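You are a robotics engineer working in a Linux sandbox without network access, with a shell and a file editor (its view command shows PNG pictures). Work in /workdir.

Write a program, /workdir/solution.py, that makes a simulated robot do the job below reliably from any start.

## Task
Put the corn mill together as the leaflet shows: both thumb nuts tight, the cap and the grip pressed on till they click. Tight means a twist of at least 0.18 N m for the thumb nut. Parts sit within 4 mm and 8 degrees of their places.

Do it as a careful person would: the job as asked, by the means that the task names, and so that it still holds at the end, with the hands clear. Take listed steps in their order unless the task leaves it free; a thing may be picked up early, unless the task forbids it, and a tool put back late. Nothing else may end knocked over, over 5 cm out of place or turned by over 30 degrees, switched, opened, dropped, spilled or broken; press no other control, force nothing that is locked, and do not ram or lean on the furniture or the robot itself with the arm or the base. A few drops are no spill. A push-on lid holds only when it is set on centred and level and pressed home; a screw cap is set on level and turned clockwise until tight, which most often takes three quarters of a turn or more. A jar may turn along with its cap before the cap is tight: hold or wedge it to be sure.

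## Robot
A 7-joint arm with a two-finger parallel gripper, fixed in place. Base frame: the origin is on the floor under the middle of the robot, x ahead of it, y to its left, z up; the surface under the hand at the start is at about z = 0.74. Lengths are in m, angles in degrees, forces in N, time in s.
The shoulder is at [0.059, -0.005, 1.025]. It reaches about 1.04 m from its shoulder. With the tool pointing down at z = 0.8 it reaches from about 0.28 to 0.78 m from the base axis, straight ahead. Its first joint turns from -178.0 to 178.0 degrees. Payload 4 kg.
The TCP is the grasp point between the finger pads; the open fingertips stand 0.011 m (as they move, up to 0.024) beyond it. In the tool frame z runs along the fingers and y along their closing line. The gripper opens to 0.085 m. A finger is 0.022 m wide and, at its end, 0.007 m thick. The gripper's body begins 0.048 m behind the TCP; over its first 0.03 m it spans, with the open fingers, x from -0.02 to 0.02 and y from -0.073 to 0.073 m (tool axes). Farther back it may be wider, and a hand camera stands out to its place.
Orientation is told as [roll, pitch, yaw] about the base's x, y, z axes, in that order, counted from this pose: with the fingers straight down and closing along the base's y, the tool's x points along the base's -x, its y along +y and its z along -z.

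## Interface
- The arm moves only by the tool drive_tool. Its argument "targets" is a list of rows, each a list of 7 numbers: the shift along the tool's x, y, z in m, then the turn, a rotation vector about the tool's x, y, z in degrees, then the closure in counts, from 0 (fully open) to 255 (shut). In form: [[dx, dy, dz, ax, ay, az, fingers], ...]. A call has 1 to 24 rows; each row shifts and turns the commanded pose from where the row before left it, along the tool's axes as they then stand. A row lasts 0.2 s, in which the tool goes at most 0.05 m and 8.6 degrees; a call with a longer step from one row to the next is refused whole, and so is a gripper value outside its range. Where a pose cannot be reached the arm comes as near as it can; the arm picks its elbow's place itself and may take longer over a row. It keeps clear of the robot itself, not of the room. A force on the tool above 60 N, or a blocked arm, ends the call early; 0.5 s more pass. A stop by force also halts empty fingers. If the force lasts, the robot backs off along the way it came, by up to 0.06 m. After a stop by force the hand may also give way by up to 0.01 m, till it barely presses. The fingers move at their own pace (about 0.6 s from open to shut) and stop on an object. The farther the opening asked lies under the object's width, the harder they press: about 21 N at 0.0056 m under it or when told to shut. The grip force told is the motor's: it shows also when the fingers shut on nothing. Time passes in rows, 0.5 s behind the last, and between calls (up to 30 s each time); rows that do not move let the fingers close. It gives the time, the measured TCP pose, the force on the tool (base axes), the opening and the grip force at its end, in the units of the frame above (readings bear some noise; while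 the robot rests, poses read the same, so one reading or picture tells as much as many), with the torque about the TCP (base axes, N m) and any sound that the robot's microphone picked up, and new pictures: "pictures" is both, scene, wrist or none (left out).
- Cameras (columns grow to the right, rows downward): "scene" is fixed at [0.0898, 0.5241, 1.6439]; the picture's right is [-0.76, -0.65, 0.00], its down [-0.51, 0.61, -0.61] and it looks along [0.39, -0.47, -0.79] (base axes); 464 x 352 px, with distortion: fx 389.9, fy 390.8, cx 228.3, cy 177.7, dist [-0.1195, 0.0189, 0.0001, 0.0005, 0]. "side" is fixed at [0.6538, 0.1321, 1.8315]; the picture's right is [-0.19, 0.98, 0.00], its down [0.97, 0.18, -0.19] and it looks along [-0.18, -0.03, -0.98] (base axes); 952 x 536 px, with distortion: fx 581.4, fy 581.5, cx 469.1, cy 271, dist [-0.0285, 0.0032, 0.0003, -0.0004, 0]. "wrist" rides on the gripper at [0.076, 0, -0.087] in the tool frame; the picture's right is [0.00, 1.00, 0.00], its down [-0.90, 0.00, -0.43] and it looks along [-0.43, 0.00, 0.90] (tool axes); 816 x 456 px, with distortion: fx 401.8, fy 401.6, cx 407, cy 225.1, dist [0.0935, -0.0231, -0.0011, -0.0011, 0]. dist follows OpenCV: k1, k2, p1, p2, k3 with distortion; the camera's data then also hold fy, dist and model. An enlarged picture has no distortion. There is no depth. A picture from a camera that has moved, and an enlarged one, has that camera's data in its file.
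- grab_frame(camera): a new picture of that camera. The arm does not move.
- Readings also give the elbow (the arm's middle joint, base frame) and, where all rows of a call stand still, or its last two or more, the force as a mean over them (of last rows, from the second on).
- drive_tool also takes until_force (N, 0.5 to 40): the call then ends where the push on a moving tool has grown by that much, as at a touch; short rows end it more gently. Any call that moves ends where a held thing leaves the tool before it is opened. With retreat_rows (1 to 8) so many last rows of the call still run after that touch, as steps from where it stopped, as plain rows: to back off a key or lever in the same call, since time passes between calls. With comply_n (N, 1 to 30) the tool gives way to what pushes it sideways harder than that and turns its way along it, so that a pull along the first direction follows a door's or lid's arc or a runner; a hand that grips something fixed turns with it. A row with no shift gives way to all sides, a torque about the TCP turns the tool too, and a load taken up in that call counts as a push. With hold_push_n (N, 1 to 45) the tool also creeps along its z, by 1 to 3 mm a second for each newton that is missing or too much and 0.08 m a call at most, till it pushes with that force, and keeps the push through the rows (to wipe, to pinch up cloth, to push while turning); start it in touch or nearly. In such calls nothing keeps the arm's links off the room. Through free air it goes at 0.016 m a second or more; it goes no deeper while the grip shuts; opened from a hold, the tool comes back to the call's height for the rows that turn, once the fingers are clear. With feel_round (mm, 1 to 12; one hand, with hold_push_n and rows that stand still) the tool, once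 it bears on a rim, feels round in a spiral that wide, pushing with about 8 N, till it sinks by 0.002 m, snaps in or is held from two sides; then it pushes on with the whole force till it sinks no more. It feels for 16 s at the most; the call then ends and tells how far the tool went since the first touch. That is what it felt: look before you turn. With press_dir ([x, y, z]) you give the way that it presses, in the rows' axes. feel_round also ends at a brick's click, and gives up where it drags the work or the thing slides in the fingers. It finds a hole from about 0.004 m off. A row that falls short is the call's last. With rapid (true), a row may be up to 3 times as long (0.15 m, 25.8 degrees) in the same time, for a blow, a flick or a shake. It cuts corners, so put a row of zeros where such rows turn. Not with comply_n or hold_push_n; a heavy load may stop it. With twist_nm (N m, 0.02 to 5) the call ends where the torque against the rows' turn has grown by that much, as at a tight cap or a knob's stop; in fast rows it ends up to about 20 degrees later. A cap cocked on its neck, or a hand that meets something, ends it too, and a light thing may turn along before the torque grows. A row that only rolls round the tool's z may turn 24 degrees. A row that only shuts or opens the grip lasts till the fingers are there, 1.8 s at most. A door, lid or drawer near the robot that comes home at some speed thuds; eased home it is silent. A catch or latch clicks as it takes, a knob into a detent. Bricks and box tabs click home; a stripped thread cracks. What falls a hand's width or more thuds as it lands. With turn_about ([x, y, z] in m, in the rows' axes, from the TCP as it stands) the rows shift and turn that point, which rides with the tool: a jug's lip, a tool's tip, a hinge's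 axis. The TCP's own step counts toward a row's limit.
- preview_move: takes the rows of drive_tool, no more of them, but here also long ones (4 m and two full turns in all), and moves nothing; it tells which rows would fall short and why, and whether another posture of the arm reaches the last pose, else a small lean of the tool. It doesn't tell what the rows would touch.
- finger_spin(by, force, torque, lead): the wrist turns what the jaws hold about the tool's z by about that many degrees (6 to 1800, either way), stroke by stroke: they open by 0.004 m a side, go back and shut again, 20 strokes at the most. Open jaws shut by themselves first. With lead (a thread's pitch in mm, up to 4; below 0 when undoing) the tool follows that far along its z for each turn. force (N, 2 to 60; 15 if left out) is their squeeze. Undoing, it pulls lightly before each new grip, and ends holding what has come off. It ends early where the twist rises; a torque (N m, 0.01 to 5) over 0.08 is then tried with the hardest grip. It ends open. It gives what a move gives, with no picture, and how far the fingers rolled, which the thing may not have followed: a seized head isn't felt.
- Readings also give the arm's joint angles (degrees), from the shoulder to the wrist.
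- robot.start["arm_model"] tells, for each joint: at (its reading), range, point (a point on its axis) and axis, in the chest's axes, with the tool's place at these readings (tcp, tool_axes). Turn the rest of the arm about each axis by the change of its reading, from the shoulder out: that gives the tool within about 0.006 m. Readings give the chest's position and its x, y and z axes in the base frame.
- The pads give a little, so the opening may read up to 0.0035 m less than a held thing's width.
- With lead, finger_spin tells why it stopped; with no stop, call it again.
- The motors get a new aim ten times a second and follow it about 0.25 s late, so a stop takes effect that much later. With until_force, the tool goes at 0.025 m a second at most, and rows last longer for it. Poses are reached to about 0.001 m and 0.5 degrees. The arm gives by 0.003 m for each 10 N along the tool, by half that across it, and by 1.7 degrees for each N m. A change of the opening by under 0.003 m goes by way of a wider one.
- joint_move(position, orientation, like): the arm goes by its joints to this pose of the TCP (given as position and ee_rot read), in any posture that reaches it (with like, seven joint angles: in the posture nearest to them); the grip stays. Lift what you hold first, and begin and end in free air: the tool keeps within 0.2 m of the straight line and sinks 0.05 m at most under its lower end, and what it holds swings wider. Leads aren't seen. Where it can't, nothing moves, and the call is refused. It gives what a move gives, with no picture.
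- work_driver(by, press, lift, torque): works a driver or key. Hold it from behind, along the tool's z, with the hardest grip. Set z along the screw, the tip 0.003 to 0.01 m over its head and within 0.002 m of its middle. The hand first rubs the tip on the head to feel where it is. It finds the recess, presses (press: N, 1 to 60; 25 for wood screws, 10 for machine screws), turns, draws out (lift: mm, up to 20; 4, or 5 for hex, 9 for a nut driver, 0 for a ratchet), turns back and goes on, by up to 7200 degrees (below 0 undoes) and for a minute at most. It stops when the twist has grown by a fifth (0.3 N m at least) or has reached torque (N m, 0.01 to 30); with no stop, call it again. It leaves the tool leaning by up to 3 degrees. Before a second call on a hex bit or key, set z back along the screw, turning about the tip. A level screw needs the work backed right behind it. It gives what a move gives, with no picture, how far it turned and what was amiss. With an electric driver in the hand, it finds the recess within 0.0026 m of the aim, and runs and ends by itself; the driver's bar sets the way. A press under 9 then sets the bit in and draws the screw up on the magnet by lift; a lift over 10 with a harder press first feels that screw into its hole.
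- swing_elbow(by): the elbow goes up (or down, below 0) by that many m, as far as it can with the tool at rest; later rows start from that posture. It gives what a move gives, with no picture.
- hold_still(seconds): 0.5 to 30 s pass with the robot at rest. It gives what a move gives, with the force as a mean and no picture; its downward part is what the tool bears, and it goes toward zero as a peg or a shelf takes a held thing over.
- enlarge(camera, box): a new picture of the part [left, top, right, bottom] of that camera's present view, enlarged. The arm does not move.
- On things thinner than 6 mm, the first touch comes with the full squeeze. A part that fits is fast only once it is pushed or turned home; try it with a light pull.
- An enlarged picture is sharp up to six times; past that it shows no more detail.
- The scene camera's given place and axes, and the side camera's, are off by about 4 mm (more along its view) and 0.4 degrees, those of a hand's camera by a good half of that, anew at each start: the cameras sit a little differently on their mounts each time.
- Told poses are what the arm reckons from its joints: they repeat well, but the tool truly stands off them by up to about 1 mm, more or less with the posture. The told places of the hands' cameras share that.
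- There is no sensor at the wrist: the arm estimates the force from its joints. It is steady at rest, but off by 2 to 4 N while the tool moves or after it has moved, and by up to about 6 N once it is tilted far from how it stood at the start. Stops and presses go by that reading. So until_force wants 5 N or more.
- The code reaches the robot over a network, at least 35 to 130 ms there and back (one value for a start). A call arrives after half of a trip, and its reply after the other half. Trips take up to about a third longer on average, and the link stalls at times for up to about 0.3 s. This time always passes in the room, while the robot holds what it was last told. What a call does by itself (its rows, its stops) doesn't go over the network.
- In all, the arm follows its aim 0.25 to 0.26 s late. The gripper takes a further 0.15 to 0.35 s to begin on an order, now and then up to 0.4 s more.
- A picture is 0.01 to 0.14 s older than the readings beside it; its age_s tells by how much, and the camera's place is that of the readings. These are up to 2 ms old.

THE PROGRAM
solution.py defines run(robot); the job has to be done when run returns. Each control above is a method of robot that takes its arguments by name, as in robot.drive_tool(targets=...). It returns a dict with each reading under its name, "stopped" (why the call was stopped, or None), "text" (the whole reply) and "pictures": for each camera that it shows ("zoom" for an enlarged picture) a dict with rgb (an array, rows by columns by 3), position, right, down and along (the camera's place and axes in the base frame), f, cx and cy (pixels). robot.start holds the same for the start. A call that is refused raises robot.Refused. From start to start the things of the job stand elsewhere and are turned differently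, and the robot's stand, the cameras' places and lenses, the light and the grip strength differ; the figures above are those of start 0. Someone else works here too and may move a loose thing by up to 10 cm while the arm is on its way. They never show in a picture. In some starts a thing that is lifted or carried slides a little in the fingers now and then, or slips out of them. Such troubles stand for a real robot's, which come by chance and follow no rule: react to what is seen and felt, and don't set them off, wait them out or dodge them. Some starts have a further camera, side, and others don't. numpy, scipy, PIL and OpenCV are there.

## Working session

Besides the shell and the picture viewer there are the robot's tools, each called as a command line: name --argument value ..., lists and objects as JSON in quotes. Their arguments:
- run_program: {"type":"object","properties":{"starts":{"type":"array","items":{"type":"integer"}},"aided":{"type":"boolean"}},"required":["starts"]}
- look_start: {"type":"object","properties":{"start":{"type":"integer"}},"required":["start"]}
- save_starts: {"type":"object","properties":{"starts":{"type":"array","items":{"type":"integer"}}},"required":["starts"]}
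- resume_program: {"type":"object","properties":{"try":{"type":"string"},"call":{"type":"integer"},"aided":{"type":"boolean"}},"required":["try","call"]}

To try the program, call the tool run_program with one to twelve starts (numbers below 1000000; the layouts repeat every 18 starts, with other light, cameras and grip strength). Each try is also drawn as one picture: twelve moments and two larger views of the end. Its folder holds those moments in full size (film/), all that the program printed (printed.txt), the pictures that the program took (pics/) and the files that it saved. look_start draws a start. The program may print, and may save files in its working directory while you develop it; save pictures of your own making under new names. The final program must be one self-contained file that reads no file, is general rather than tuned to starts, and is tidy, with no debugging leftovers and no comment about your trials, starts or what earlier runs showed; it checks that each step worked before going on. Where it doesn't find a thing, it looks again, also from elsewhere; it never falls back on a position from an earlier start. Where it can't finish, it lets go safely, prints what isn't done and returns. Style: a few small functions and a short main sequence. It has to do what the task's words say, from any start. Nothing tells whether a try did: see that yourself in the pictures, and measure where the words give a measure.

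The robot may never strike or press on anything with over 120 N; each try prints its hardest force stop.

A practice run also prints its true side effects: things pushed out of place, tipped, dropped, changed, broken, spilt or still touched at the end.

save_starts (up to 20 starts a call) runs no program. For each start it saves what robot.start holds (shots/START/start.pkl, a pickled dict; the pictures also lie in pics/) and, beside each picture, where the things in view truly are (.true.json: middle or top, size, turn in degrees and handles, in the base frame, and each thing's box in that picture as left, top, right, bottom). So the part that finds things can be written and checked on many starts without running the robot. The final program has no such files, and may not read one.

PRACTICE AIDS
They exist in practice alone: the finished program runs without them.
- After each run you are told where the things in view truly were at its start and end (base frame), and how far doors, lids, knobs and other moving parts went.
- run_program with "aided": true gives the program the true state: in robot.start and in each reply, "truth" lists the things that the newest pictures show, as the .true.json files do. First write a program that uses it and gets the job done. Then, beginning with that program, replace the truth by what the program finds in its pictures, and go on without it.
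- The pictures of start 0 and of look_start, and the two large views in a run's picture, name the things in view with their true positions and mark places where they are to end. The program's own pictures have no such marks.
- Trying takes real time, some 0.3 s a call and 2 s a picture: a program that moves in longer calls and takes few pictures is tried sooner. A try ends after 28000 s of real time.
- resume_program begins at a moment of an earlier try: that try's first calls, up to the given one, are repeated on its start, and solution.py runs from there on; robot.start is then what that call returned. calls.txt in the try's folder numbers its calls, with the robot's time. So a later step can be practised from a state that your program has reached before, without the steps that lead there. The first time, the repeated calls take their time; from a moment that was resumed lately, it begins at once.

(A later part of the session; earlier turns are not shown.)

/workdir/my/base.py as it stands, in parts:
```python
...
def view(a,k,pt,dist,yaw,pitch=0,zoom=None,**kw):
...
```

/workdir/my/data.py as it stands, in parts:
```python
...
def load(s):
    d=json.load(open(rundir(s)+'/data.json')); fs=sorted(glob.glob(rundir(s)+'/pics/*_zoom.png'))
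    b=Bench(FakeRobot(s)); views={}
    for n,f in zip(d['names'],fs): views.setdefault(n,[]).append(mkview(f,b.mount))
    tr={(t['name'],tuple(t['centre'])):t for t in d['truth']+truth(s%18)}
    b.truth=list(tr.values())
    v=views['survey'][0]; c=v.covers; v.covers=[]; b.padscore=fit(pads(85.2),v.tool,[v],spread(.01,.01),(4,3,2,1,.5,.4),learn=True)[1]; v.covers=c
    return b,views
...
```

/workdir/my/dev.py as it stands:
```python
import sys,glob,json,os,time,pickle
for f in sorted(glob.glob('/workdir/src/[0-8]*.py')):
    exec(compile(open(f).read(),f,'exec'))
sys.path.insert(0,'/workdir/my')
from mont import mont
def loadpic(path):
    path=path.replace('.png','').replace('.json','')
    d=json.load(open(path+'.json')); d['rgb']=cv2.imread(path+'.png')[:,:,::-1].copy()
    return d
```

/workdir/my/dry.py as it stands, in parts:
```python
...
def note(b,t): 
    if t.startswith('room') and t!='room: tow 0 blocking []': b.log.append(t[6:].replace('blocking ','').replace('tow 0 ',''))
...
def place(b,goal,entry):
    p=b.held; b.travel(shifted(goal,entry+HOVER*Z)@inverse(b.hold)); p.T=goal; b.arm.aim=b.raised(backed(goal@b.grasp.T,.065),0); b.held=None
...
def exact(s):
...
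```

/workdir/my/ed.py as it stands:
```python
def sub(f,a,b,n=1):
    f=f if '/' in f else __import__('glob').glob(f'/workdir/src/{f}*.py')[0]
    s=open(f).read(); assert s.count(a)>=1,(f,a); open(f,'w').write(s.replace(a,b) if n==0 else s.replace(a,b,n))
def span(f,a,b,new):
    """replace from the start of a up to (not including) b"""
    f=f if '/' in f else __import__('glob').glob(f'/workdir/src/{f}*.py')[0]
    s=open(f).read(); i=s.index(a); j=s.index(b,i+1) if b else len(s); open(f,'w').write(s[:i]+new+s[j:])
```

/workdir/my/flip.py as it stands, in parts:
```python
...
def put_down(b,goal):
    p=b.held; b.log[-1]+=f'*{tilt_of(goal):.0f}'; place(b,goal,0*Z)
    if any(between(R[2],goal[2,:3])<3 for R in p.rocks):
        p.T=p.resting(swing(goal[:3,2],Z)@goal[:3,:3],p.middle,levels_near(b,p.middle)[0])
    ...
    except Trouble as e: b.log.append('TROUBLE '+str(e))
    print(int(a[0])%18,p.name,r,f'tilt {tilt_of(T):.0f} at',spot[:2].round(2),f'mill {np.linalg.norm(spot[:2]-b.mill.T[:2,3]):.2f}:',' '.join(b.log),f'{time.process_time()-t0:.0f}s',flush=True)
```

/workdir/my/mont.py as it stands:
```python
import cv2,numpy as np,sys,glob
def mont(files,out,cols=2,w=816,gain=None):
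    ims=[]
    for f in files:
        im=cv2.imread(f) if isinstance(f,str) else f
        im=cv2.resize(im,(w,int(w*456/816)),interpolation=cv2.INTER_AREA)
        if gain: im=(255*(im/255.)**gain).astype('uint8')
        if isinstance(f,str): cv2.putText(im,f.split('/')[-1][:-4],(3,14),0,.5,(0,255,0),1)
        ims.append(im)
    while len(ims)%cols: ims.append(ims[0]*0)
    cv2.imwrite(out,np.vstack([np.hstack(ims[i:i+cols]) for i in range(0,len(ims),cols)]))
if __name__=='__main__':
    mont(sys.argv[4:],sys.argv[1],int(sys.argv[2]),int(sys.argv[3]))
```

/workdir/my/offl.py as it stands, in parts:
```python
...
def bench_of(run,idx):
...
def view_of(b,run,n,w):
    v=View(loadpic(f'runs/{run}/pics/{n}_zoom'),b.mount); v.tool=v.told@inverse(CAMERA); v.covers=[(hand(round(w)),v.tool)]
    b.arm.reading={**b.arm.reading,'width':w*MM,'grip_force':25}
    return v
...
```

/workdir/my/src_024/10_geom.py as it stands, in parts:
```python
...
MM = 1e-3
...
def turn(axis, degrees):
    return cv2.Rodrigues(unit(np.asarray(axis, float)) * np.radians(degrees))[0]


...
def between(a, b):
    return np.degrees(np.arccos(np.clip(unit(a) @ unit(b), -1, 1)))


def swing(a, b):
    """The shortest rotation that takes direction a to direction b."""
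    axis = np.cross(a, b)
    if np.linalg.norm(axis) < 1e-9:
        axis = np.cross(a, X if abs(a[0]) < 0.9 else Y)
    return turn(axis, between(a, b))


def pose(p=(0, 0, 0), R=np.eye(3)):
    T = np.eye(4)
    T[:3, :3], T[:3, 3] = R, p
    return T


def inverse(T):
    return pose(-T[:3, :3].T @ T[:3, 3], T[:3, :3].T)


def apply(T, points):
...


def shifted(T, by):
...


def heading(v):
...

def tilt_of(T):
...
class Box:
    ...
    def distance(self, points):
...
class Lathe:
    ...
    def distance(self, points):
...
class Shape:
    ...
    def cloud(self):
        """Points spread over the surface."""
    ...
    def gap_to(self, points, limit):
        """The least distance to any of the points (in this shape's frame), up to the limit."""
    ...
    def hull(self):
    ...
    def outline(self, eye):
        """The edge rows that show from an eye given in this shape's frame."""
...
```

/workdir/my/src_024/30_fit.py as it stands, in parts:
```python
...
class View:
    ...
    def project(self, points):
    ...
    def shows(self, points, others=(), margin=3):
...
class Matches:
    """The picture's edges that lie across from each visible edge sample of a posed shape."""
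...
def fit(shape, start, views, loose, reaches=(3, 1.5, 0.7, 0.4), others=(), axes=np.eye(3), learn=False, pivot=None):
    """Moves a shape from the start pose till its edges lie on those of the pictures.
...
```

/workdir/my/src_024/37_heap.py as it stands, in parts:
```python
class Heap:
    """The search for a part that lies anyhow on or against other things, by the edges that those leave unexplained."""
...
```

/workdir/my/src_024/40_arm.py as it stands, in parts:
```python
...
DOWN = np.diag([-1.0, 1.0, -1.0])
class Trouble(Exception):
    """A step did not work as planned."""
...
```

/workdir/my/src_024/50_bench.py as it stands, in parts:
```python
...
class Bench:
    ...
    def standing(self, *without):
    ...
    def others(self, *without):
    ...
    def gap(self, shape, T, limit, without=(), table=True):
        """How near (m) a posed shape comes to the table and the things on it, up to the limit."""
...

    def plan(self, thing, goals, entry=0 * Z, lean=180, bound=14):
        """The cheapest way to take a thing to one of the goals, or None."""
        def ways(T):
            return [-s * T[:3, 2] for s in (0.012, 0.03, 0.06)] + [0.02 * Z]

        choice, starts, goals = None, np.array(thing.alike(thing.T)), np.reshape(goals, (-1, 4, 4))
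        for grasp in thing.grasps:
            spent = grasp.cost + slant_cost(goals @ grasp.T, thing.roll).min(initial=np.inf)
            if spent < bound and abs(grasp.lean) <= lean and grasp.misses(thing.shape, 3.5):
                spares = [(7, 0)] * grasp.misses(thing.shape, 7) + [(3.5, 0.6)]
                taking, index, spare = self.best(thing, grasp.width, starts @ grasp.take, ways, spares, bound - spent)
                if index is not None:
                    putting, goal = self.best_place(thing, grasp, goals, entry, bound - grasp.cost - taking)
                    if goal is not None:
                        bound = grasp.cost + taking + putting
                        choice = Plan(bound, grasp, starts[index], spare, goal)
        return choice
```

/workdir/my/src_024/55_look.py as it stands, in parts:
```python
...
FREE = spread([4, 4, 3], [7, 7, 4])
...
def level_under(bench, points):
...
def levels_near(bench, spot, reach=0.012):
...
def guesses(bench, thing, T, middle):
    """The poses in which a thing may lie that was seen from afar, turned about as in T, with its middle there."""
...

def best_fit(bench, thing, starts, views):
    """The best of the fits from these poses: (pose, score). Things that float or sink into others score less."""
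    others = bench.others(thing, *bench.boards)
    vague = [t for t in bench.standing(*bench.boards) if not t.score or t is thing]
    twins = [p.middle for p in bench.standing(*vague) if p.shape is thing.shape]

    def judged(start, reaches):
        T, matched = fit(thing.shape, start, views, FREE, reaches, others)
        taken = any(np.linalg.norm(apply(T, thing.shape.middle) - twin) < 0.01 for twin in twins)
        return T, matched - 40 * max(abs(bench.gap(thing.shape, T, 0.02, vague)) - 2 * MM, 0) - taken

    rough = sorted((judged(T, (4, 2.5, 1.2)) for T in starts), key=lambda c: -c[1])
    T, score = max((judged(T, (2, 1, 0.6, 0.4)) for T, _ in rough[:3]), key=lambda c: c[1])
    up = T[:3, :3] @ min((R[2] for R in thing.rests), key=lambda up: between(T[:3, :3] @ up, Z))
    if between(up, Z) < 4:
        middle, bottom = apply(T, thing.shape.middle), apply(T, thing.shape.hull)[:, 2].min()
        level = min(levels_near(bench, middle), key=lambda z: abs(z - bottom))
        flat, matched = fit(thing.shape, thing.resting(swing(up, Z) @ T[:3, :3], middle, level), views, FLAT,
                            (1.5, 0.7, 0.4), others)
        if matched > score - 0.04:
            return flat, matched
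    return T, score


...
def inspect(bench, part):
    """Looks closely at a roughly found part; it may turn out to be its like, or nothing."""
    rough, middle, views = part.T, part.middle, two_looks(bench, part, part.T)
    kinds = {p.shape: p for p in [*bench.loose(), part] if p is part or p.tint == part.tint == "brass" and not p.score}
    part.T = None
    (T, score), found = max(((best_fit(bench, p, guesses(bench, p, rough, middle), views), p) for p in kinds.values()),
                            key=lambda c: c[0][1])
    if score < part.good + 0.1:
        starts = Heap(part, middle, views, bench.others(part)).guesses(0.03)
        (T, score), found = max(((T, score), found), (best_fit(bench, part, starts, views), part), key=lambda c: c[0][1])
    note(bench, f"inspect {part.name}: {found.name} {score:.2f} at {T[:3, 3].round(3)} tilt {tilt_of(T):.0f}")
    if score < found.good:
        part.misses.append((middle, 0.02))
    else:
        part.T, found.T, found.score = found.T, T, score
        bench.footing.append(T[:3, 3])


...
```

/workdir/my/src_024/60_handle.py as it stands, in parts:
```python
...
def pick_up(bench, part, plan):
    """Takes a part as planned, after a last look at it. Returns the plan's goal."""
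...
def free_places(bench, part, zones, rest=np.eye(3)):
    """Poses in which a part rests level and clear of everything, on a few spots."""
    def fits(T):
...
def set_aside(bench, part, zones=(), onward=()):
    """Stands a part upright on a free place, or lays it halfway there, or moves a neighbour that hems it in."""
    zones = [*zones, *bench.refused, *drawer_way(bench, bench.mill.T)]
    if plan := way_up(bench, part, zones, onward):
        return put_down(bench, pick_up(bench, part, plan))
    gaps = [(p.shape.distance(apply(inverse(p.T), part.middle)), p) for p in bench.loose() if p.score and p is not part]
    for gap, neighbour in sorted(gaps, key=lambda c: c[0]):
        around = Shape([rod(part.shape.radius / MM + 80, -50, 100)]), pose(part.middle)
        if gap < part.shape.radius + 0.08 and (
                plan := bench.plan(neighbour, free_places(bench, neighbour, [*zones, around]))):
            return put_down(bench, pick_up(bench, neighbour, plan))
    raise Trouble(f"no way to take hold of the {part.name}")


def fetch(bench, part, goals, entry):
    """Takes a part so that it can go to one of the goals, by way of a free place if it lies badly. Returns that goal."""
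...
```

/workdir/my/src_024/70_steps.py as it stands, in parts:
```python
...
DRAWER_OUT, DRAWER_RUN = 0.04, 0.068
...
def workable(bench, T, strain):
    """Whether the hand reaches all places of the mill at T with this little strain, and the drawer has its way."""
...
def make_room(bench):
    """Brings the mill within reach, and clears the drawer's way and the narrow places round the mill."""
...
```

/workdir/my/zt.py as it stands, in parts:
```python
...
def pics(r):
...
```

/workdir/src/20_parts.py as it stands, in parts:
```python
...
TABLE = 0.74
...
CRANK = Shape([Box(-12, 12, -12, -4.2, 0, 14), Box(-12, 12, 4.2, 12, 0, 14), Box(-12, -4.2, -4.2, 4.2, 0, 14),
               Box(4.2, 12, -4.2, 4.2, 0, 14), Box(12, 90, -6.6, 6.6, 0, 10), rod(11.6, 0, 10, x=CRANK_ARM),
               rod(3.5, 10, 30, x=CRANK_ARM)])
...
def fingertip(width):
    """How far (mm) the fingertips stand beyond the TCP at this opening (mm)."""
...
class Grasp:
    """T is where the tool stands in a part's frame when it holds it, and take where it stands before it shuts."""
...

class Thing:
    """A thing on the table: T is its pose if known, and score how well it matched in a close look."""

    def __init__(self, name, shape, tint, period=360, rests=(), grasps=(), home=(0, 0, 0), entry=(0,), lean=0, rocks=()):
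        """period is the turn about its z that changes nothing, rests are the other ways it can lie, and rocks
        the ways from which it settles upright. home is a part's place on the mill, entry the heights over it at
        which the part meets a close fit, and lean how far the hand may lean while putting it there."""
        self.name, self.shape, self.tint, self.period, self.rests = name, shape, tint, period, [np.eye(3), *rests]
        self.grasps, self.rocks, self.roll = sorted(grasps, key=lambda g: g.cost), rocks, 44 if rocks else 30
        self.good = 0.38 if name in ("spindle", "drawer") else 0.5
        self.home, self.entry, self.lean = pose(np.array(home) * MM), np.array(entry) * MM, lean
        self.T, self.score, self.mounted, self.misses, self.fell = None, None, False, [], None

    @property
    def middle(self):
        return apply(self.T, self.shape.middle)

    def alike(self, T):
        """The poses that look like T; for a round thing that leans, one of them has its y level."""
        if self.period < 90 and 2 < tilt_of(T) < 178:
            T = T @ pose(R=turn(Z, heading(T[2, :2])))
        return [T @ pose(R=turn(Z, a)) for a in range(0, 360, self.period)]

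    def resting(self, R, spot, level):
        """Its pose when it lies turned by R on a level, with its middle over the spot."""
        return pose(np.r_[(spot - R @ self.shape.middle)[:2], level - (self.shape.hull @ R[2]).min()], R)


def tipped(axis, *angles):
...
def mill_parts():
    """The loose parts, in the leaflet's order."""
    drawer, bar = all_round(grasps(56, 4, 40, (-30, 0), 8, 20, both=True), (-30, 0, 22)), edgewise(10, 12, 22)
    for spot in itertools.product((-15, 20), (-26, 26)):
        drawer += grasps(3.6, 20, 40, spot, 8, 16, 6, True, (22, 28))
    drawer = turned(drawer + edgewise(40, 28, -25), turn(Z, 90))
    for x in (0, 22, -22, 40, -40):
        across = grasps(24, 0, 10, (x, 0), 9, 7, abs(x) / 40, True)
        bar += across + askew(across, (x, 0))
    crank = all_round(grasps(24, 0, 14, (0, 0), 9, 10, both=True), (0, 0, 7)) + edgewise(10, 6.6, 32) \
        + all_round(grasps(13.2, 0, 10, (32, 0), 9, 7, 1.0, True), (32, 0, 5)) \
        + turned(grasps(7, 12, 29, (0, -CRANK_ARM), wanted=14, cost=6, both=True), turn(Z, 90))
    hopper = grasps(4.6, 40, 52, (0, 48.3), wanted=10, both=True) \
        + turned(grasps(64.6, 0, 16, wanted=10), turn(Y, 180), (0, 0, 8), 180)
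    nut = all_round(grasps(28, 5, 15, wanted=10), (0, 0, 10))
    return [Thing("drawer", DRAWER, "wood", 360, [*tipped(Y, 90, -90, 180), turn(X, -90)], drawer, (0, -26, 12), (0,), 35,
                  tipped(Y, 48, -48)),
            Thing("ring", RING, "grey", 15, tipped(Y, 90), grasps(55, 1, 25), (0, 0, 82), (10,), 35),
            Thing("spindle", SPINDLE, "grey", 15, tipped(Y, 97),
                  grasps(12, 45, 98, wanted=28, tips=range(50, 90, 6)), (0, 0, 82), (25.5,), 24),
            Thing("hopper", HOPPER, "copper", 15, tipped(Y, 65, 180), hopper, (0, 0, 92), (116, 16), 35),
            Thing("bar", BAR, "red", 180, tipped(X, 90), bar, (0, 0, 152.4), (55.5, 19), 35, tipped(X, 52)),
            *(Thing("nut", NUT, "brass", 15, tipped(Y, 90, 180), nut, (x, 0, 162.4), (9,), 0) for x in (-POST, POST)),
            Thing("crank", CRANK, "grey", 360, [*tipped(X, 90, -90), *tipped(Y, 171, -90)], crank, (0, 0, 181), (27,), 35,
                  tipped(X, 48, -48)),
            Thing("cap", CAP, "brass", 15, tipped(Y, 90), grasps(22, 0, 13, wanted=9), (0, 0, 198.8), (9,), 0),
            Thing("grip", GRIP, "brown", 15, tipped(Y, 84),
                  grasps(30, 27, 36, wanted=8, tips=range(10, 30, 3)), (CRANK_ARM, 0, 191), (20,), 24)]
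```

```bash
cd /workdir && cat > my/rests.py <<'E'
import sys; a=sys.argv[1:]; sys.argv=sys.argv[:1]
exec(open('/workdir/my/dry.py').read().split('for s in map(int,args)')[0])
def lengthwise(thing,R):
    flat=thing.shape.cloud@R[:2].T
    return heading(np.linalg.svd(flat-flat.mean(0),full_matrices=False)[2][0])
def table(b,p,T,vs):
    middle=apply(T,p.shape.middle); out=[]
    for R in p.rests:
        starts=[p.resting(turn(Z,lengthwise(p,T[:3,:3])-lengthwise(p,R)+k)@R,middle,l) for k in (0,180) for l in levels_near(b,middle)]
        if between(R[2],T[2,:3])<40: starts.append(T)
        F,sc=best_fit(b,p,starts,vs)
        L=np.mean([Matches(v,p.shape,F,.4*MM,b.others(p,*b.boards)).weight.sum() for v in vs])
        out.append(f'{sc:.2f}/{L:.0f}(t{tilt_of(F):.0f})')
    return ' '.join(out)
if a[0]=='x':
    exec(open('/workdir/my/offl.py').read().split("if __name__")[0])
    from zt import pics
    for spec in a[1:]:
        run,idx,t0,t1,x,y,z=spec.split(','); b=bench_of(run,int(idx)); p=b.parts[int(idx)]
        vs=[view_of(b,run,os.path.basename(f).split('_')[0],85) for t,f in pics(run) if float(t0)<=t<=float(t1)][-2:]
        p.T=None
        T,sc=best_fit(b,p,[p.resting(turn(Z,k),np.array([float(x),float(y),0]),float(z)) for k in range(0,360,20)],vs)
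        print(p.name,len(vs),table(b,p,T,vs))
else:
  for s in map(int,a):
    b=exact(s); _,views=load(s)
    for p in (b.parts[0],b.parts[4],b.parts[7],b.parts[3]):
        vs=[v for v in views.get(p.name,[]) if v.shows(p.middle[None])[0]]
        for v in vs: v.mount=b.mount
        T=p.T; p.T=None
        print(s%18,p.name,table(b,p,T,vs),flush=True); p.T=T
E
export OMP_NUM_THREADS=1; (python3 my/rests.py 18 19 20 21 22 23 > /tmp/a.txt & python3 my/rests.py 24 25 26 27 28 29 > /tmp/b.txt; wait); cat /tmp/a.txt /tmp/b.txt | sort -k2,2 -k1,1n; python3 my/rests.py x 026_start109,7,1005,1019,0.72,0.17,0.74
```

```text
0 bar 0.93/538(t0) 0.42/605(t135)
1 bar 0.92/621(t0) 0.25/585(t77)
2 bar 0.90/616(t23) 0.46/597(t131)
3 bar 0.92/623(t0) 0.41/540(t159)
4 bar 0.89/535(t0) 0.45/612(t24)
5 bar 0.94/631(t5) 0.15/593(t105)
6 bar 0.95/615(t0) 0.42/582(t101)
7 bar 0.88/624(t0) -0.30/572(t81)
8 bar 0.93/488(t8) 0.21/536(t103)
9 bar 0.87/617(t0) 0.29/600(t125)
10 bar 0.88/625(t0) 0.15/573(t66)
11 bar 0.84/621(t0) 0.26/611(t49)
0 crank 0.65/517(t0) 0.21/404(t79) 0.06/455(t96) 0.30/468(t175) 0.33/339(t81)
1 crank 0.67/525(t13) 0.24/422(t66) 0.28/427(t71) 0.24/475(t170) 0.10/363(t90)
2 crank 0.74/517(t0) 0.04/479(t62) 0.24/475(t90) -0.01/437(t162) 0.10/336(t90)
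3 crank 0.70/526(t0) 0.29/485(t94) 0.17/477(t111) 0.35/480(t158) 0.16/279(t80)
4 crank 0.68/509(t0) 0.08/474(t92) 0.24/466(t93) 0.10/451(t157) 0.20/290(t84)
5 crank 0.78/510(t0) 0.22/476(t90) 0.18/472(t89) 0.16/414(t162) 0.15/343(t90)
6 crank 0.75/510(t11) -0.12/487(t68) -0.02/486(t69) 0.21/458(t160) 0.14/348(t86)
7 crank 0.71/498(t11) -0.05/464(t66) 0.03/482(t68) -0.16/462(t162) 0.16/334(t81)
8 crank 0.70/511(t0) 0.17/484(t77) 0.27/449(t114) 0.15/465(t150) 0.11/332(t85)
9 crank 0.78/515(t0) 0.11/450(t100) 0.15/467(t87) 0.35/430(t163) 0.34/333(t83)
10 crank 0.76/508(t0) -0.02/468(t98) -0.13/499(t51) -0.03/400(t160) 0.24/341(t90)
11 crank 0.77/517(t0) -0.02/463(t79) -0.09/323(t105) 0.41/454(t171) 0.35/331(t84)
0 drawer 0.69/801(t0) 0.15/590(t101) 0.01/624(t101) 0.70/545(t180) 0.15/517(t90)
1 drawer 0.65/824(t0) 0.24/616(t88) 0.35/619(t106) 0.73/568(t179) 0.24/569(t91)
2 drawer 0.70/818(t0) 0.40/551(t98) 0.36/452(t81) 0.65/564(t180) 0.17/646(t90)
3 drawer 0.62/805(t0) 0.25/580(t75) 0.31/467(t105) 0.73/549(t179) 0.25/524(t90)
4 drawer 0.61/800(t8) 0.03/624(t91) 0.08/597(t102) 0.70/545(t172) 0.20/516(t94)
5 drawer 0.70/799(t0) 0.21/468(t105) 0.31/456(t105) 0.57/542(t176) 0.16/567(t90)
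6 drawer 0.53/797(t0) 0.24/616(t105) 0.40/601(t105) 0.65/539(t178) 0.24/569(t86)
7 drawer 0.62/831(t9) 0.18/630(t90) 0.03/602(t95) 0.67/584(t171) 0.06/566(t83)
8 drawer 0.73/753(t0) 0.27/452(t90) 0.41/552(t90) 0.73/501(t180) 0.19/503(t90)
9 drawer 0.69/759(t0) 0.42/619(t90) 0.39/620(t90) 0.71/504(t180) 0.28/481(t91)
10 drawer 0.63/818(t9) 0.19/460(t90) 0.10/614(t101) 0.60/564(t171) 0.17/518(t87)
11 drawer 0.57/793(t0) 0.29/617(t80) 0.40/601(t102) 0.44/566(t176) 0.22/567(t90)
0 hopper 0.93/896(t0) 0.14/688(t65) -0.19/778(t175)
1 hopper 0.91/893(t0) 0.25/720(t66) -0.21/781(t174)
2 hopper 0.90/867(t16) 0.18/544(t68) -0.35/797(t174)
3 hopper 0.93/897(t0) 0.19/715(t65) -0.19/779(t176)
4 hopper 0.92/865(t17) 0.06/444(t63) -0.01/794(t170)
5 hopper 0.91/879(t12) 0.21/620(t52) -0.47/777(t176)
6 hopper 0.89/882(t14) 0.19/619(t53) -0.28/800(t166)
7 hopper 0.94/896(t0) 0.17/741(t63) 0.18/788(t165)
8 hopper 0.90/895(t0) 0.20/522(t69) 0.09/777(t180)
9 hopper 0.91/889(t0) 0.11/655(t65) 0.12/785(t180)
10 hopper 0.91/890(t0) 0.25/583(t62) -0.08/776(t171)
11 hopper 0.92/897(t0) 0.34/725(t61) 0.08/779(t180)
crank 2 0.39/148(t6) 0.13/128(t84) 0.10/143(t80) 0.07/140(t170) 0.16/50(t90)
```

```bash
cd /workdir && python3 my/zt.py 3 520 026_start109:1008-1020,1044,1057,1073
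```

```text
['463_zoom.png', '465_zoom.png', '467_zoom.png', '480_zoom.png', '490_zoom.png', '502_zoom.png']
```

View /workdir/my/m.png

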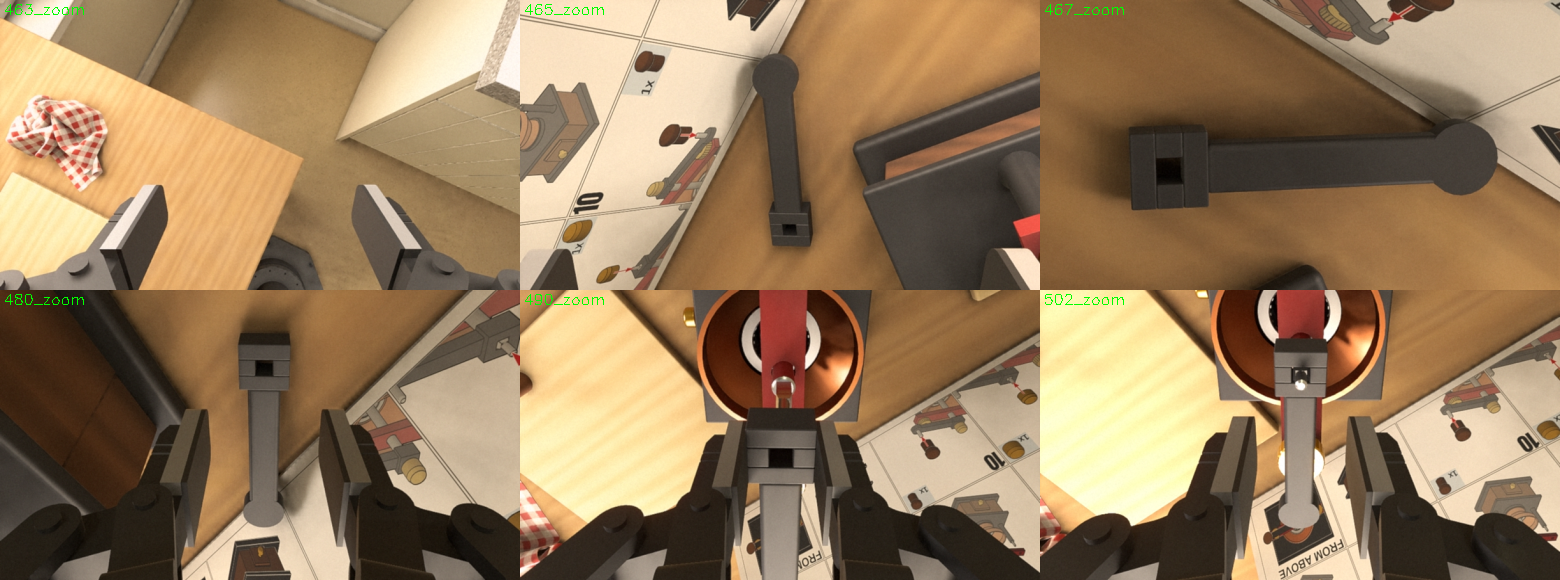

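```bash
cd /workdir && export OMP_NUM_THREADS=1; sed -i 's/for k in range(0,360,20)\],vs)/for k in range(0,360,10)],vs)/' my/rests.py; sed -i 's/p.resting(turn(Z,k),np.array(\[float(x),float(y),0\]),float(z))/pose([float(x),float(y),float(z)],turn(Z,k)@turn(Y,-11))/' my/rests.py; python3 my/rests.py x 026_start109,7,1005,1019.5,0.744,0.197,0.742
```

```text
crank 2 0.60/496(t11) -0.05/405(t90) 0.24/384(t99) 0.57/460(t171) 0.16/320(t79)
```

```bash
cd /workdir && export OMP_NUM_THREADS=1; python3 - <<'E'
import sys; sys.path.insert(0,'my')
from ed import *
span('55','def best_fit','    up = T[:3, :3] @ min(','''def steady(bench, thing, T, supports):
    """Whether a thing at T has the table, a board or one of the supports under it on all sides of its middle."""
    points = apply(T, thing.shape.cloud)
    gaps = np.min([points[:, 2] - level_under(bench, points)] + [
        t.shape.distance(apply(inverse(t.T), points)) for t in supports
        if np.linalg.norm(t.middle - points[0]) < t.shape.radius + 2 * thing.shape.radius], 0)
    feet = cv2.convexHull(np.float32(points[gaps < max(gaps.min(), 0) + 4 * MM, :2]))
    return cv2.pointPolygonTest(feet, tuple(points.mean(0)[:2]), True) > -6 * MM


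def best_fit(bench, thing, starts, views):
    """The best of the fits from these poses: (pose, score). Things that float, sink in or would topple score less."""
    others = bench.others(thing, *bench.boards)
    vague = [t for t in bench.standing(*bench.boards) if not t.score or t is thing]
    known = bench.standing(*vague, *bench.boards)

    def judged(start, reaches):
        T, matched = fit(thing.shape, start, views, FREE, reaches, others)
        taken = any(np.linalg.norm(apply(T, thing.shape.middle) - t.middle) < 0.01 for t in known if t.shape is thing.shape)
        unsound = 40 * max(abs(bench.gap(thing.shape, T, 0.02, vague)) - 2 * MM, 0) + taken
        return T, matched - unsound - 0.12 * (not steady(bench, thing, T, known))

    def evidence(found):
        eyes = [apply(inverse(found[0]), view.T[:3, 3]) for view in views]
        return (found[1] - 0.12) * sum(thing.shape.outline(eye)[:, 13].sum() for eye in eyes)

    rough = sorted((judged(T, (4, 2.5, 1.2)) for T in starts), key=evidence)
    T, score = max((judged(T, (2, 1, 0.6, 0.4)) for T, _ in rough[-3:]), key=evidence)
''')
sub('55','''        starts = Heap(part, middle, views, bench.others(part)).guesses(0.03)
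        (T, score), found = max(((T, score), found), (best_fit(bench, part, starts, views), part), key=lambda c: c[0][1])
''','''        starts = Heap(part, middle, views, bench.others(part)).guesses(0.03)
        if found is part:
            T, score = best_fit(bench, part, [T, *starts], views)
        else:
            (T, score), found = max(((T, score), found), (best_fit(bench, part, starts, views), part), key=lambda c: c[0][1])
''')
E
cat > my/insp.py <<'E'
import sys; a=sys.argv[1:]; sys.argv=sys.argv[:1]
exec(open('/workdir/my/dry.py').read().split('for s in map(int,args)')[0])
if a[0]=='x':
    exec(open('/workdir/my/offl.py').read().split("if __name__")[0])
    from zt import pics
    for spec in a[1:]:
        run,idx,t0,t1,x,y,z=spec.split(','); b=bench_of(run,int(idx)); p=b.parts[int(idx)]
        vs=[view_of(b,run,os.path.basename(f).split('_')[0],85) for t,f in pics(run) if float(t0)<=t<=float(t1)][-2:]
        p.T=None
        T,sc=best_fit(b,p,[pose([float(x),float(y),float(z)],turn(Z,k)@turn(Y,-11)) for k in range(0,360,10)],vs)
        two_looks=lambda *a: vs
        for k in range(4):
            p.T=p.resting(swing(T[:3,2],Z)@T[:3,:3],apply(T,p.shape.middle),TABLE); p.score=None; t0=time.process_time(); inspect(b,p); print(time.process_time()-t0)
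else:
  for s in map(int,a):
    b=exact(s); _,views=load(s); out=f'{s%18}'; t0=time.process_time()
    for p in b.parts:
        vs=[v for v in views.get(p.name,[]) if v.shows(p.middle[None])[0] and np.linalg.norm(v.project(p.middle)[0]-v.centre)<200]
        for v in vs: v.mount=b.mount
        T=p.T; m=p.middle; p.T=None
        R=min(p.rests,key=lambda R:between(R[2],T[2,:3])); rough=p.resting(swing(T[:3,:3]@R[2],Z)@T[:3,:3],m,levels_near(b,m)[0])
        F,sc=best_fit(b,p,guesses(b,p,rough,m+[.002,.002,0]),vs); p.T=T
        e=np.linalg.norm(apply(F,p.shape.middle)-m)/MM
        out+=f" {p.name[:3]} {sc:.2f}"+(f'(t{tilt_of(T):.0f})' if tilt_of(T)>3 else '')+(f' !e{e:.1f}' if e>1.5 else '')+(f' !t{tilt_of(F):.0f}' if abs(tilt_of(F)-tilt_of(T))>3 else '')+('' if steady(b,p,F,[]) else ' !unsteady')
    print(out,f'{time.process_time()-t0:.0f}s',flush=True)
E
python3 my/insp.py x 026_start109,7,1005,1019.5,0.744,0.197,0.742; (python3 my/insp.py 18 19 20 21 22 23 24 25 26 > /tmp/a.txt & python3 my/insp.py 27 28 29 30 31 32 33 34 35 > /tmp/b.txt; wait); cat /tmp/a.txt /tmp/b.txt
```

```text
inspect crank: crank 0.48 at [0.744 0.198 0.743] tilt 11
5.619162491000001
inspect crank: crank 0.57 at [0.743 0.2   0.756] tilt 171
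5.522723418
inspect crank: crank 0.48 at [0.744 0.198 0.743] tilt 11
5.685444809
inspect crank: crank 0.57 at [0.743 0.2   0.756] tilt 171
5.4020085080000015
0 dra 0.69 rin 0.78 spi 0.55 hop 0.93 bar 0.93 nut 0.84 nut 0.85(t32) cra 0.65 cap 0.87 gri 0.68(t84) 10s
1 dra 0.65 rin 0.72 spi 0.58 hop 0.91 bar 0.92 nut 0.86 nut 0.89 cra 0.67(t13) cap 0.88 gri 0.76 13s
2 dra 0.70 rin 0.73 spi 0.54 hop 0.91(t16) bar 0.90(t23) nut 0.85 nut 0.83 cra 0.74 cap 0.89 gri 0.83 11s
3 dra 0.62 rin 0.71 spi 0.59 hop 0.93 bar 0.92 nut 0.90 nut 0.87 cra 0.70 cap 0.87(t90) gri 0.82 12s
4 dra 0.61(t8) rin 0.78 spi 0.68 hop 0.92(t17) bar 0.89 nut 0.85 nut 0.88 cra 0.68 cap 0.90 gri 0.77 11s
5 dra 0.70 rin 0.79 spi 0.66 hop 0.91(t12) bar 0.94(t5) nut 0.85 nut 0.85 cra 0.78 cap 0.88 gri 0.78 10s
6 dra 0.53 rin 0.70 spi 0.48 hop 0.89(t14) bar 0.95 nut 0.83 nut 0.84(t48) cra 0.75(t11) cap 0.89 gri 0.85 11s
7 dra 0.62(t9) rin 0.70 spi 0.56 hop 0.93 bar 0.88 nut 0.86 nut 0.86 cra 0.71(t11) cap 0.91 gri 0.80 13s
8 dra 0.73 rin 0.78 spi 0.73(t97) hop 0.90 bar 0.93(t8) nut 0.90 nut 0.89 cra 0.69 cap 0.76 gri 0.82 11s
9 dra 0.69 rin 0.71 spi 0.61(t96) hop 0.91 bar 0.87 nut 0.87 nut 0.82 cra 0.78 cap 0.88 gri 0.77 10s
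10 dra 0.63(t9) rin 0.78 spi 0.59 hop 0.91 bar 0.88 nut 0.87(t31) nut 0.89(t30) cra 0.76 cap 0.83 gri 0.71(t84) 11s
11 dra 0.57 rin 0.72 spi 0.64 hop 0.92 bar 0.84 nut 0.90 nut 0.89 cra 0.77 cap 0.89 gri 0.82 9s
12 dra 0.58 rin 0.78 spi 0.54 hop 0.92 bar 0.91 nut 0.82 nut 0.87 cra 0.78 cap 0.88 gri 0.80 10s
13 dra 0.50 rin 0.82 spi 0.58 hop 0.86(t21) bar 0.91 nut 0.87 nut 0.86(t32) cra 0.58 cap 0.88 gri 0.80 10s
14 dra 0.60 rin 0.78 spi 0.61 hop 0.92(t12) bar 0.89 nut 0.91 nut 0.89 cra 0.71 cap 0.89 gri 0.86 14s
15 dra 0.65 rin 0.83(t15) spi 0.52 hop 0.89 bar 0.90(t8) nut 0.84 nut 0.81 cra 0.60 cap 0.85(t90) gri 0.78 11s
16 dra 0.55 rin 0.76 spi 0.46 hop 0.90 bar 0.85 nut 0.84 nut 0.85 cra 0.72 cap 0.84 gri 0.71 9s
17 dra 0.60 rin 0.79 spi 0.51 hop 0.91 bar 0.94 nut 0.84 nut 0.86 cra 0.72 cap 0.88 gri 0.73 11s
```

```bash
cd /workdir && export OMP_NUM_THREADS=1; python3 - <<'E'
import sys; sys.path.insert(0,'my')
from ed import *
span('55','    (T, score), found = max(((best_fit','    note(bench, f"inspect','''    fits = {p: best_fit(bench, p, guesses(bench, p, rough, middle), views) for p in kinds.values()}
    if all(score < part.good + 0.1 for _, score in fits.values()):
        T, heap = fits[part][0], Heap(part, middle, views, bench.others(part))
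        fits[part] = best_fit(bench, part, [T, *overturned(bench, part, T), *heap.guesses(0.03)], views)
    found = max(fits, key=lambda p: fits[p][1])
    T, score = fits[found]
''')
sub('55','def steady(','''def overturned(bench, thing, T):
    """The other ways in which a long thing may lie along the same line as at T."""
    def course(R):
        flat = thing.shape.cloud @ R[:2].T
        return heading(np.linalg.svd(flat - flat.mean(0), full_matrices=False)[2][0])

    middle = apply(T, thing.shape.middle)
    return [thing.resting(turn(Z, course(T[:3, :3]) - course(R) + a) @ R, middle, level)
            for R in thing.rests for a in (0, 180) for level in levels_near(bench, middle)]


def steady(''')
E
python3 my/insp.py x 026_start109,7,1005,1019.5,0.744,0.197,0.742 | grep insp
cat > my/flip2.py <<'E'
# planner recovery after slips along the way to the mill
import sys; a=sys.argv[1:]; sys.argv=sys.argv[:1]
exec(open('/workdir/my/dry.py').read().split('for s in map(int,args)')[0])
def put_down(b,goal):
    p=b.held; b.log[-1]+=f'*{tilt_of(goal):.0f}'; place(b,goal,0*Z)
    if any(between(R[2],goal[2,:3])<3 for R in p.rocks):
        p.T=p.resting(swing(goal[:3,2],Z)@goal[:3,:3],p.middle,levels_near(b,p.middle)[0])
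def case(s,idx,seed):
    luck=np.random.default_rng([s,idx,seed]); b=exact(s)
    if not workable(b,b.mill.T,.75): make_room(b)
    b.log=[]
    for p in b.parts[:idx]: p.T=b.mill.T@p.home; p.mounted=True
    p=b.parts[idx]; r=luck.integers(len(p.rests)); start=p.middle
    for _ in range(500):
        spot=np.r_[(start+(b.mill.middle-start)*luck.uniform(.3,1))[:2]+luck.normal(size=2)*.04,0]
        T=p.resting(turn(Z,luck.uniform(0,360))@p.rests[r],spot,levels_near(b,spot)[0])
        if b.gap(p.shape,T,.002,[p,*b.boards],False)>=.002 and np.ptp(level_under(b,apply(T,p.shape.hull)))==0: break
    p.T=T; return b,p,r,spot
if a:
 for s in map(int,a[1].split(',')):
  for idx in map(int,a[2:] or (0,1,2,3,4,5,6,7,8,9)):
    b,p,r,spot=case(s,idx,int(a[0])); T=p.T; t0=time.process_time(); g0=b.mill.shape.gap_to(apply(inverse(b.mill.T)@T,p.shape.cloud),1)
    try:
        out=-b.mill.T[:3,1]
        if p.name=='drawer': make_room(b); goals,e=[shifted(b.mill.T@p.home,DRAWER_OUT*out+2*MM*Z)],DRAWER_RUN*out
        else: goals,e=p.alike(b.mill.T@p.home),p.entry[0]*Z
        g=fetch(b,p,goals,e); place(b,g,e)
    except Trouble as e: b.log.append('TROUBLE '+str(e))
    print(s,idx,p.name,r,f'tilt {tilt_of(T):.0f} at',spot[:2].round(2),f'gap {g0/MM:.0f}:',' '.join(b.log),f'{time.process_time()-t0:.0f}s',flush=True)
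E
(timeout 560 python3 my/flip2.py 0 18,20,22,24,26,28 > /tmp/a.txt & timeout 560 python3 my/flip2.py 0 19,21,23,25,27,29 > /tmp/b.txt; wait); cat /tmp/a.txt /tmp/b.txt | wc -l; grep -h TROUBLE /tmp/a.txt /tmp/b.txt | cut -c1-220
```

```text
inspect crank: crank 0.48 at [0.744 0.198 0.743] tilt 11
inspect crank: crank 0.56 at [0.743 0.2   0.756] tilt 171
inspect crank: crank 0.48 at [0.744 0.198 0.743] tilt 11
inspect crank: crank 0.48 at [0.744 0.198 0.743] tilt 11
Still running in the background as job /tmp/bash_jobs.1000/9bac692a9e46 (pid 9048).
```

```bash
cd /workdir && tail -n +5 /tmp/bash_jobs.1000/9bac692a9e46/stdout; export OMP_NUM_THREADS=1; cat > /tmp/q.py <<'E'
import sys; sys.argv=['x','x']; sys.path.insert(0,'/workdir/my')
exec(open('/workdir/my/insp.py').read())
b=bench_of('026_start109',7); p=b.parts[7]; p.T=None
vs=[view_of(b,'026_start109',n,85) for n in ('465','467')]
T,sc=best_fit(b,p,[pose([.744,.197,.742],turn(Z,k)@turn(Y,-11)) for k in range(0,360,10)],vs)
for S in overturned(b,p,T):
    F,m=fit(p.shape,S,vs,FREE,(4,2.5,1.2),b.others(p,*b.boards)); print(round(tilt_of(S)),S[:3,3].round(3),round(heading(S[:3,0])),'->',round(m,2),round(tilt_of(F)),F[:3,3].round(3),round(heading(F[:3,0])))
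print(heading(T[:3,0]),p.resting(p.rests[3],np.zeros(3),0)[:3,3], CRANK.hull@p.rests[3][2])
E
python3 /tmp/q.py | cut -c1-150 | head -14
```

```text
57
18 4 bar 1 tilt 90 at [ 0.68 -0.02] gap 18: cap(0.5)*0 nut(1.7,L-24,t8>24)*0 TROUBLE no way to take hold of the bar 27s
18 8 cap 1 tilt 90 at [0.7 0. ] gap 9: TROUBLE no way to take hold of the cap 51s
18 9 grip 1 tilt 84 at [ 0.64 -0.  ] gap 5: TROUBLE no way to take hold of the grip 18s
20 2 spindle 1 tilt 97 at [0.61 0.17] gap 46: crank(0.3,w24)*0 TROUBLE no way to take hold of the spindle 24s
20 6 nut 1 tilt 90 at [ 0.52 -0.09] gap 10: TROUBLE no way to take hold of the nut 21s
22 0 drawer 3 tilt 180 at [0.77 0.32] gap 109: ['nut'] nut(0.1)*0 spindle(1.7,L24,t24>24)*0 TROUBLE no way to take hold of the drawer 71s
19 3 hopper 2 tilt 180 at [0.63 0.35] gap 75: TROUBLE no way to take hold of the hopper 25s
21 2 spindle 1 tilt 97 at [ 0.6  -0.29] gap 38: nut(0.1)*0 TROUBLE no way to take hold of the spindle 18s
21 8 cap 1 tilt 90 at [ 0.42 -0.46] gap 18: grip(0.1)*0 TROUBLE no way to take hold of the cap 92s
23 4 bar 1 tilt 90 at [ 0.85 -0.09] gap 101: TROUBLE no way to take hold of the bar 8s
25 0 drawer 2 tilt 90 at [ 0.63 -0.09] gap 3: ['spindle', 'crank'] spindle(0.3)*0 ['crank'] crank(0.4,w24,t11>0)*0 TROUBLE no way to take hold of the drawer 47s
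0 [0.742 0.201 0.74 ] -58 -> 0.53 11 [0.744 0.198 0.742] -58
0 [0.792 0.121 0.74 ] 122 -> 0.3 9 [0.794 0.119 0.755] 122
90 [0.754 0.209 0.752] -57 -> 0.21 87 [0.756 0.207 0.746] -54
90 [0.78  0.113 0.752] 123 -> 0.25 82 [0.787 0.113 0.746] 124
90 [0.73  0.194 0.752] -59 -> 0.25 71 [0.735 0.196 0.742] -60
90 [0.805 0.128 0.752] 121 -> 0.3 97 [0.809 0.13  0.754] 123
171 [0.744 0.199 0.785] -58 -> 0.44 172 [0.743 0.2   0.759] -58
171 [0.791 0.123 0.785] 122 -> 0.29 174 [0.792 0.121 0.77 ] 122
90 [0.754 0.153 0.752] -148 -> 0.18 82 [0.763 0.156 0.749] 175
90 [0.78  0.169 0.752] 32 -> 0.22 80 [0.772 0.163 0.749] 25
-58.01417861279098 [0.04437114 0.         0.04500888] [ 0.00187721 -0.01195042 -0.00187721 -0.01570485  0.00187721 -0.01195042
 -0.00187721 -0.01570485 -0.01486127 -0.02473816 -0.01521962 -0.02509157
 -0.01553768 -0.02540963 -0.01764818 -0.02357431 -0.01595006 -0.02582694
 -0.01631299 -0.02618987 -0.01845971 -0.02438584 -0.01654859 -0.02642054
```

```bash
cd /workdir && export OMP_NUM_THREADS=1; python3 - <<'E'
import sys; sys.path.insert(0,'my')
from ed import *
sub('20','*tipped(Y, 171, -90)]','*tipped(Y, -171, -90)]')
sub('20','class Thing:','''def pinches(shape, at):
    """Makeshift grasps of a shape as it lies, tried at random: wherever the pads would close on it squarely."""
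    luck, found, floor = np.random.default_rng(), [], apply(at, shape.hull)[:, 2].min()
    for spot in apply(at, luck.choice(shape.cloud, 2500)):
        R = turn(Z, luck.uniform(0, 360)) @ turn(Y, luck.uniform(-55, 55)) @ DOWN
        tip = spot + luck.uniform(3, 12) * MM * R[:, 2]
        T = inverse(at) @ pose([*tip[:2], max(tip[2], floor + (3 + 11 * abs(R[2, 0])) * MM)], R)
        local = apply(inverse(T), shape.cloud) / MM
        reached = local[(np.abs(local - [0, 0, -18]) < [9, 60, 16]).all(1)]
        if len(reached) > 10:
            ends = [reached[side > side.max() - 0.6] for side in (-reached[:, 1], reached[:, 1])]
            square = min(shape.distance(apply(T, (end + 3 * way) * MM)).max() for end, way in zip(ends, (-Y, Y)))
            a, b = ends[0].mean(0), ends[1].mean(0)
            if square > 2.75 * MM and 3 < (width := b[1] - a[1]) < 72:
                cost = 6 + between(b - a, Y) / 12 + np.linalg.norm((a + b) / 2 - local.mean(0)) / 25
                found.append(Grasp(T @ pose(np.array([0, (a[1] + b[1]) / 2, -fingertip(width)]) * MM), width, 0, cost))
    return sorted(found, key=lambda g: g.cost)


class Thing:''')
sub('50','''    def plan(self, thing, goals, entry=0 * Z, lean=180, bound=14):
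        """The cheapest way to take a thing to one of the goals, or None."""
        def ways(T):
            return [-s * T[:3, 2] for s in (0.012, 0.03, 0.06)] + [0.02 * Z]

        choice, starts, goals = None, np.array(thing.alike(thing.T)), np.reshape(goals, (-1, 4, 4))
        for grasp in thing.grasps:
''','''    def plan(self, thing, goals, entry=0 * Z, lean=180, bound=14, makeshift=False):
        """The cheapest way to take a thing to one of the goals, or None."""
        def ways(T):
            return [-s * T[:3, 2] for s in (0.012, 0.03, 0.06)] + [0.02 * Z] + [0.05 * Z] * makeshift

        choice, goals = None, np.reshape(goals, (-1, 4, 4))
        starts = np.array([thing.T] if makeshift else thing.alike(thing.T))
        for grasp in pinches(thing.shape, thing.T) if makeshift else thing.grasps:
''')
sub('60','''    raise Trouble(f"no way to take hold of the {part.name}")''','''    up = min((part.T[:3, :3] @ R[2] for R in [part.T[:3, :3]][:0] + part.rests), key=lambda up: between(up, Z))
    if plan := bench.plan(part, free_places(bench, part, zones, part.lying()), bound=18, makeshift=True):
        return put_down(bench, pick_up(bench, part, plan))
    raise Trouble(f"no way to take hold of the {part.name}")''')
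sub('60','''    up = min((part.T[:3, :3] @ R[2] for R in [part.T[:3, :3]][:0] + part.rests), key=lambda up: between(up, Z))
''','')
sub('60','part.lying()','part.levelled(part.T)')
sub('20','''    def resting(self''','''    def levelled(self, T):
        """The turn in which it lies on a level that is nearest to the one of T."""
        ups = [A[:3, :3] @ R[2] for A in self.alike(T) for R in self.rests]
        return swing(min(ups, key=lambda up: between(up, Z)), Z) @ T[:3, :3]

    def resting(self''')
E
cat > /tmp/q.py <<'E'
import sys; sys.argv=['x']
exec(open('/workdir/my/flip2.py').read())
b=exact(18)
for p in b.parts:
    print(p.name,[(steady(b,p,p.resting(R,np.array([0,0,0]),TABLE),[])) for R in p.rests])
E
python3 /tmp/q.py | tr '\n' ' '; python3 my/insp.py x 026_start109,7,1005,1019.5,0.744,0.197,0.742 | grep insp
(for c in "18 4" "18 8" "18 9" "20 2" "20 6" "22 0"; do python3 my/flip2.py 0 $c; done > /tmp/a.txt & for c in "19 3" "21 2" "21 8" "23 4" "25 0"; do python3 my/flip2.py 0 $c; done > /tmp/b.txt; wait); cat /tmp/a.txt /tmp/b.txt | cut -c1-250
```

```text
drawer [True, True, True, True, True] ring [True, True] spindle [True, True] hopper [True, True, True] bar [True, True] nut [True, True, True] nut [True, True, True] crank [True, True, True, True, True] cap [True, True] grip [True, True] inspect crank: crank 0.56 at [0.743 0.2   0.756] tilt 171
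inspect crank: crank 0.56 at [0.743 0.2   0.756] tilt 171
inspect crank: crank 0.56 at [0.743 0.2   0.756] tilt 171
inspect crank: crank 0.56 at [0.743 0.2   0.756] tilt 171
18 4 bar 1 tilt 90 at [ 0.68 -0.02] gap 18: cap(0.5)*0 nut(1.7,L-24,t8>24)*0 bar(12.9,t4>4)*90 bar(1.2,L90,t0>38)*52 bar(0.1) 29s
18 8 cap 1 tilt 90 at [0.7 0. ] gap 9: cap(6.4,t10>10)*90 cap(6.5,L-35,t55>35)*0 cap(0.1) 59s
18 9 grip 1 tilt 84 at [ 0.64 -0.  ] gap 5: grip(8.2,t36>36)*84 grip(4.1,L35,t49>35)*0 grip(0.1) 32s
20 2 spindle 1 tilt 97 at [0.61 0.17] gap 46: crank(0.3,w24)*0 spindle(8.1,t7>7)*97 spindle(8.6,L60,t37>60)*0 spindle(0.3) 31s
20 6 nut 1 tilt 90 at [ 0.52 -0.09] gap 10: nut(7.5,t19>19)*90 nut(8.1,L60,t30>60)*0 nut(0.4) 30s
22 0 drawer 3 tilt 180 at [0.77 0.32] gap 109: ['nut'] nut(0.1)*0 spindle(1.7,L24,t24>24)*0 drawer(9.0,w63.641954591789315,t23>23)*180 drawer(0.2,L180,w56,t0>0)*180 drawer(4.5,L180,w56,t45>45)*90 drawer(4.5,L-35,w56,t55>35)*0 drawer(0.2,w56) 143s
19 3 hopper 2 tilt 180 at [0.63 0.35] gap 75: hopper(7.0,t2>2)*180 hopper(8.1,L180,t60>55)*65 hopper(2.1,L-24,t41>24) 28s
21 2 spindle 1 tilt 97 at [ 0.6  -0.29] gap 38: nut(0.1)*0 spindle(9.0,t0>0)*97 spindle(7.7,L-45,t52>45)*0 spindle(0.3) 25s
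21 8 cap 1 tilt 90 at [ 0.42 -0.46] gap 18: grip(0.1)*0 cap(6.2,t2>2)*90 cap(7.9,L60,t30>60)*0 cap(0.1) 112s
23 4 bar 1 tilt 90 at [ 0.85 -0.09] gap 101: bar(9.8,t15>15)*90 bar(1.2,L90,t0>38)*52 bar(0.1) 11s
25 0 drawer 2 tilt 90 at [ 0.63 -0.09] gap 3: ['spindle', 'crank'] spindle(0.3)*0 ['crank'] crank(0.4,w24,t11>0)*0 drawer(9.3,w41.65647009382964,t1>1)*90 drawer(1.5,L90,w40,t0>42)*48 drawer(0.3,w56) 47s
```

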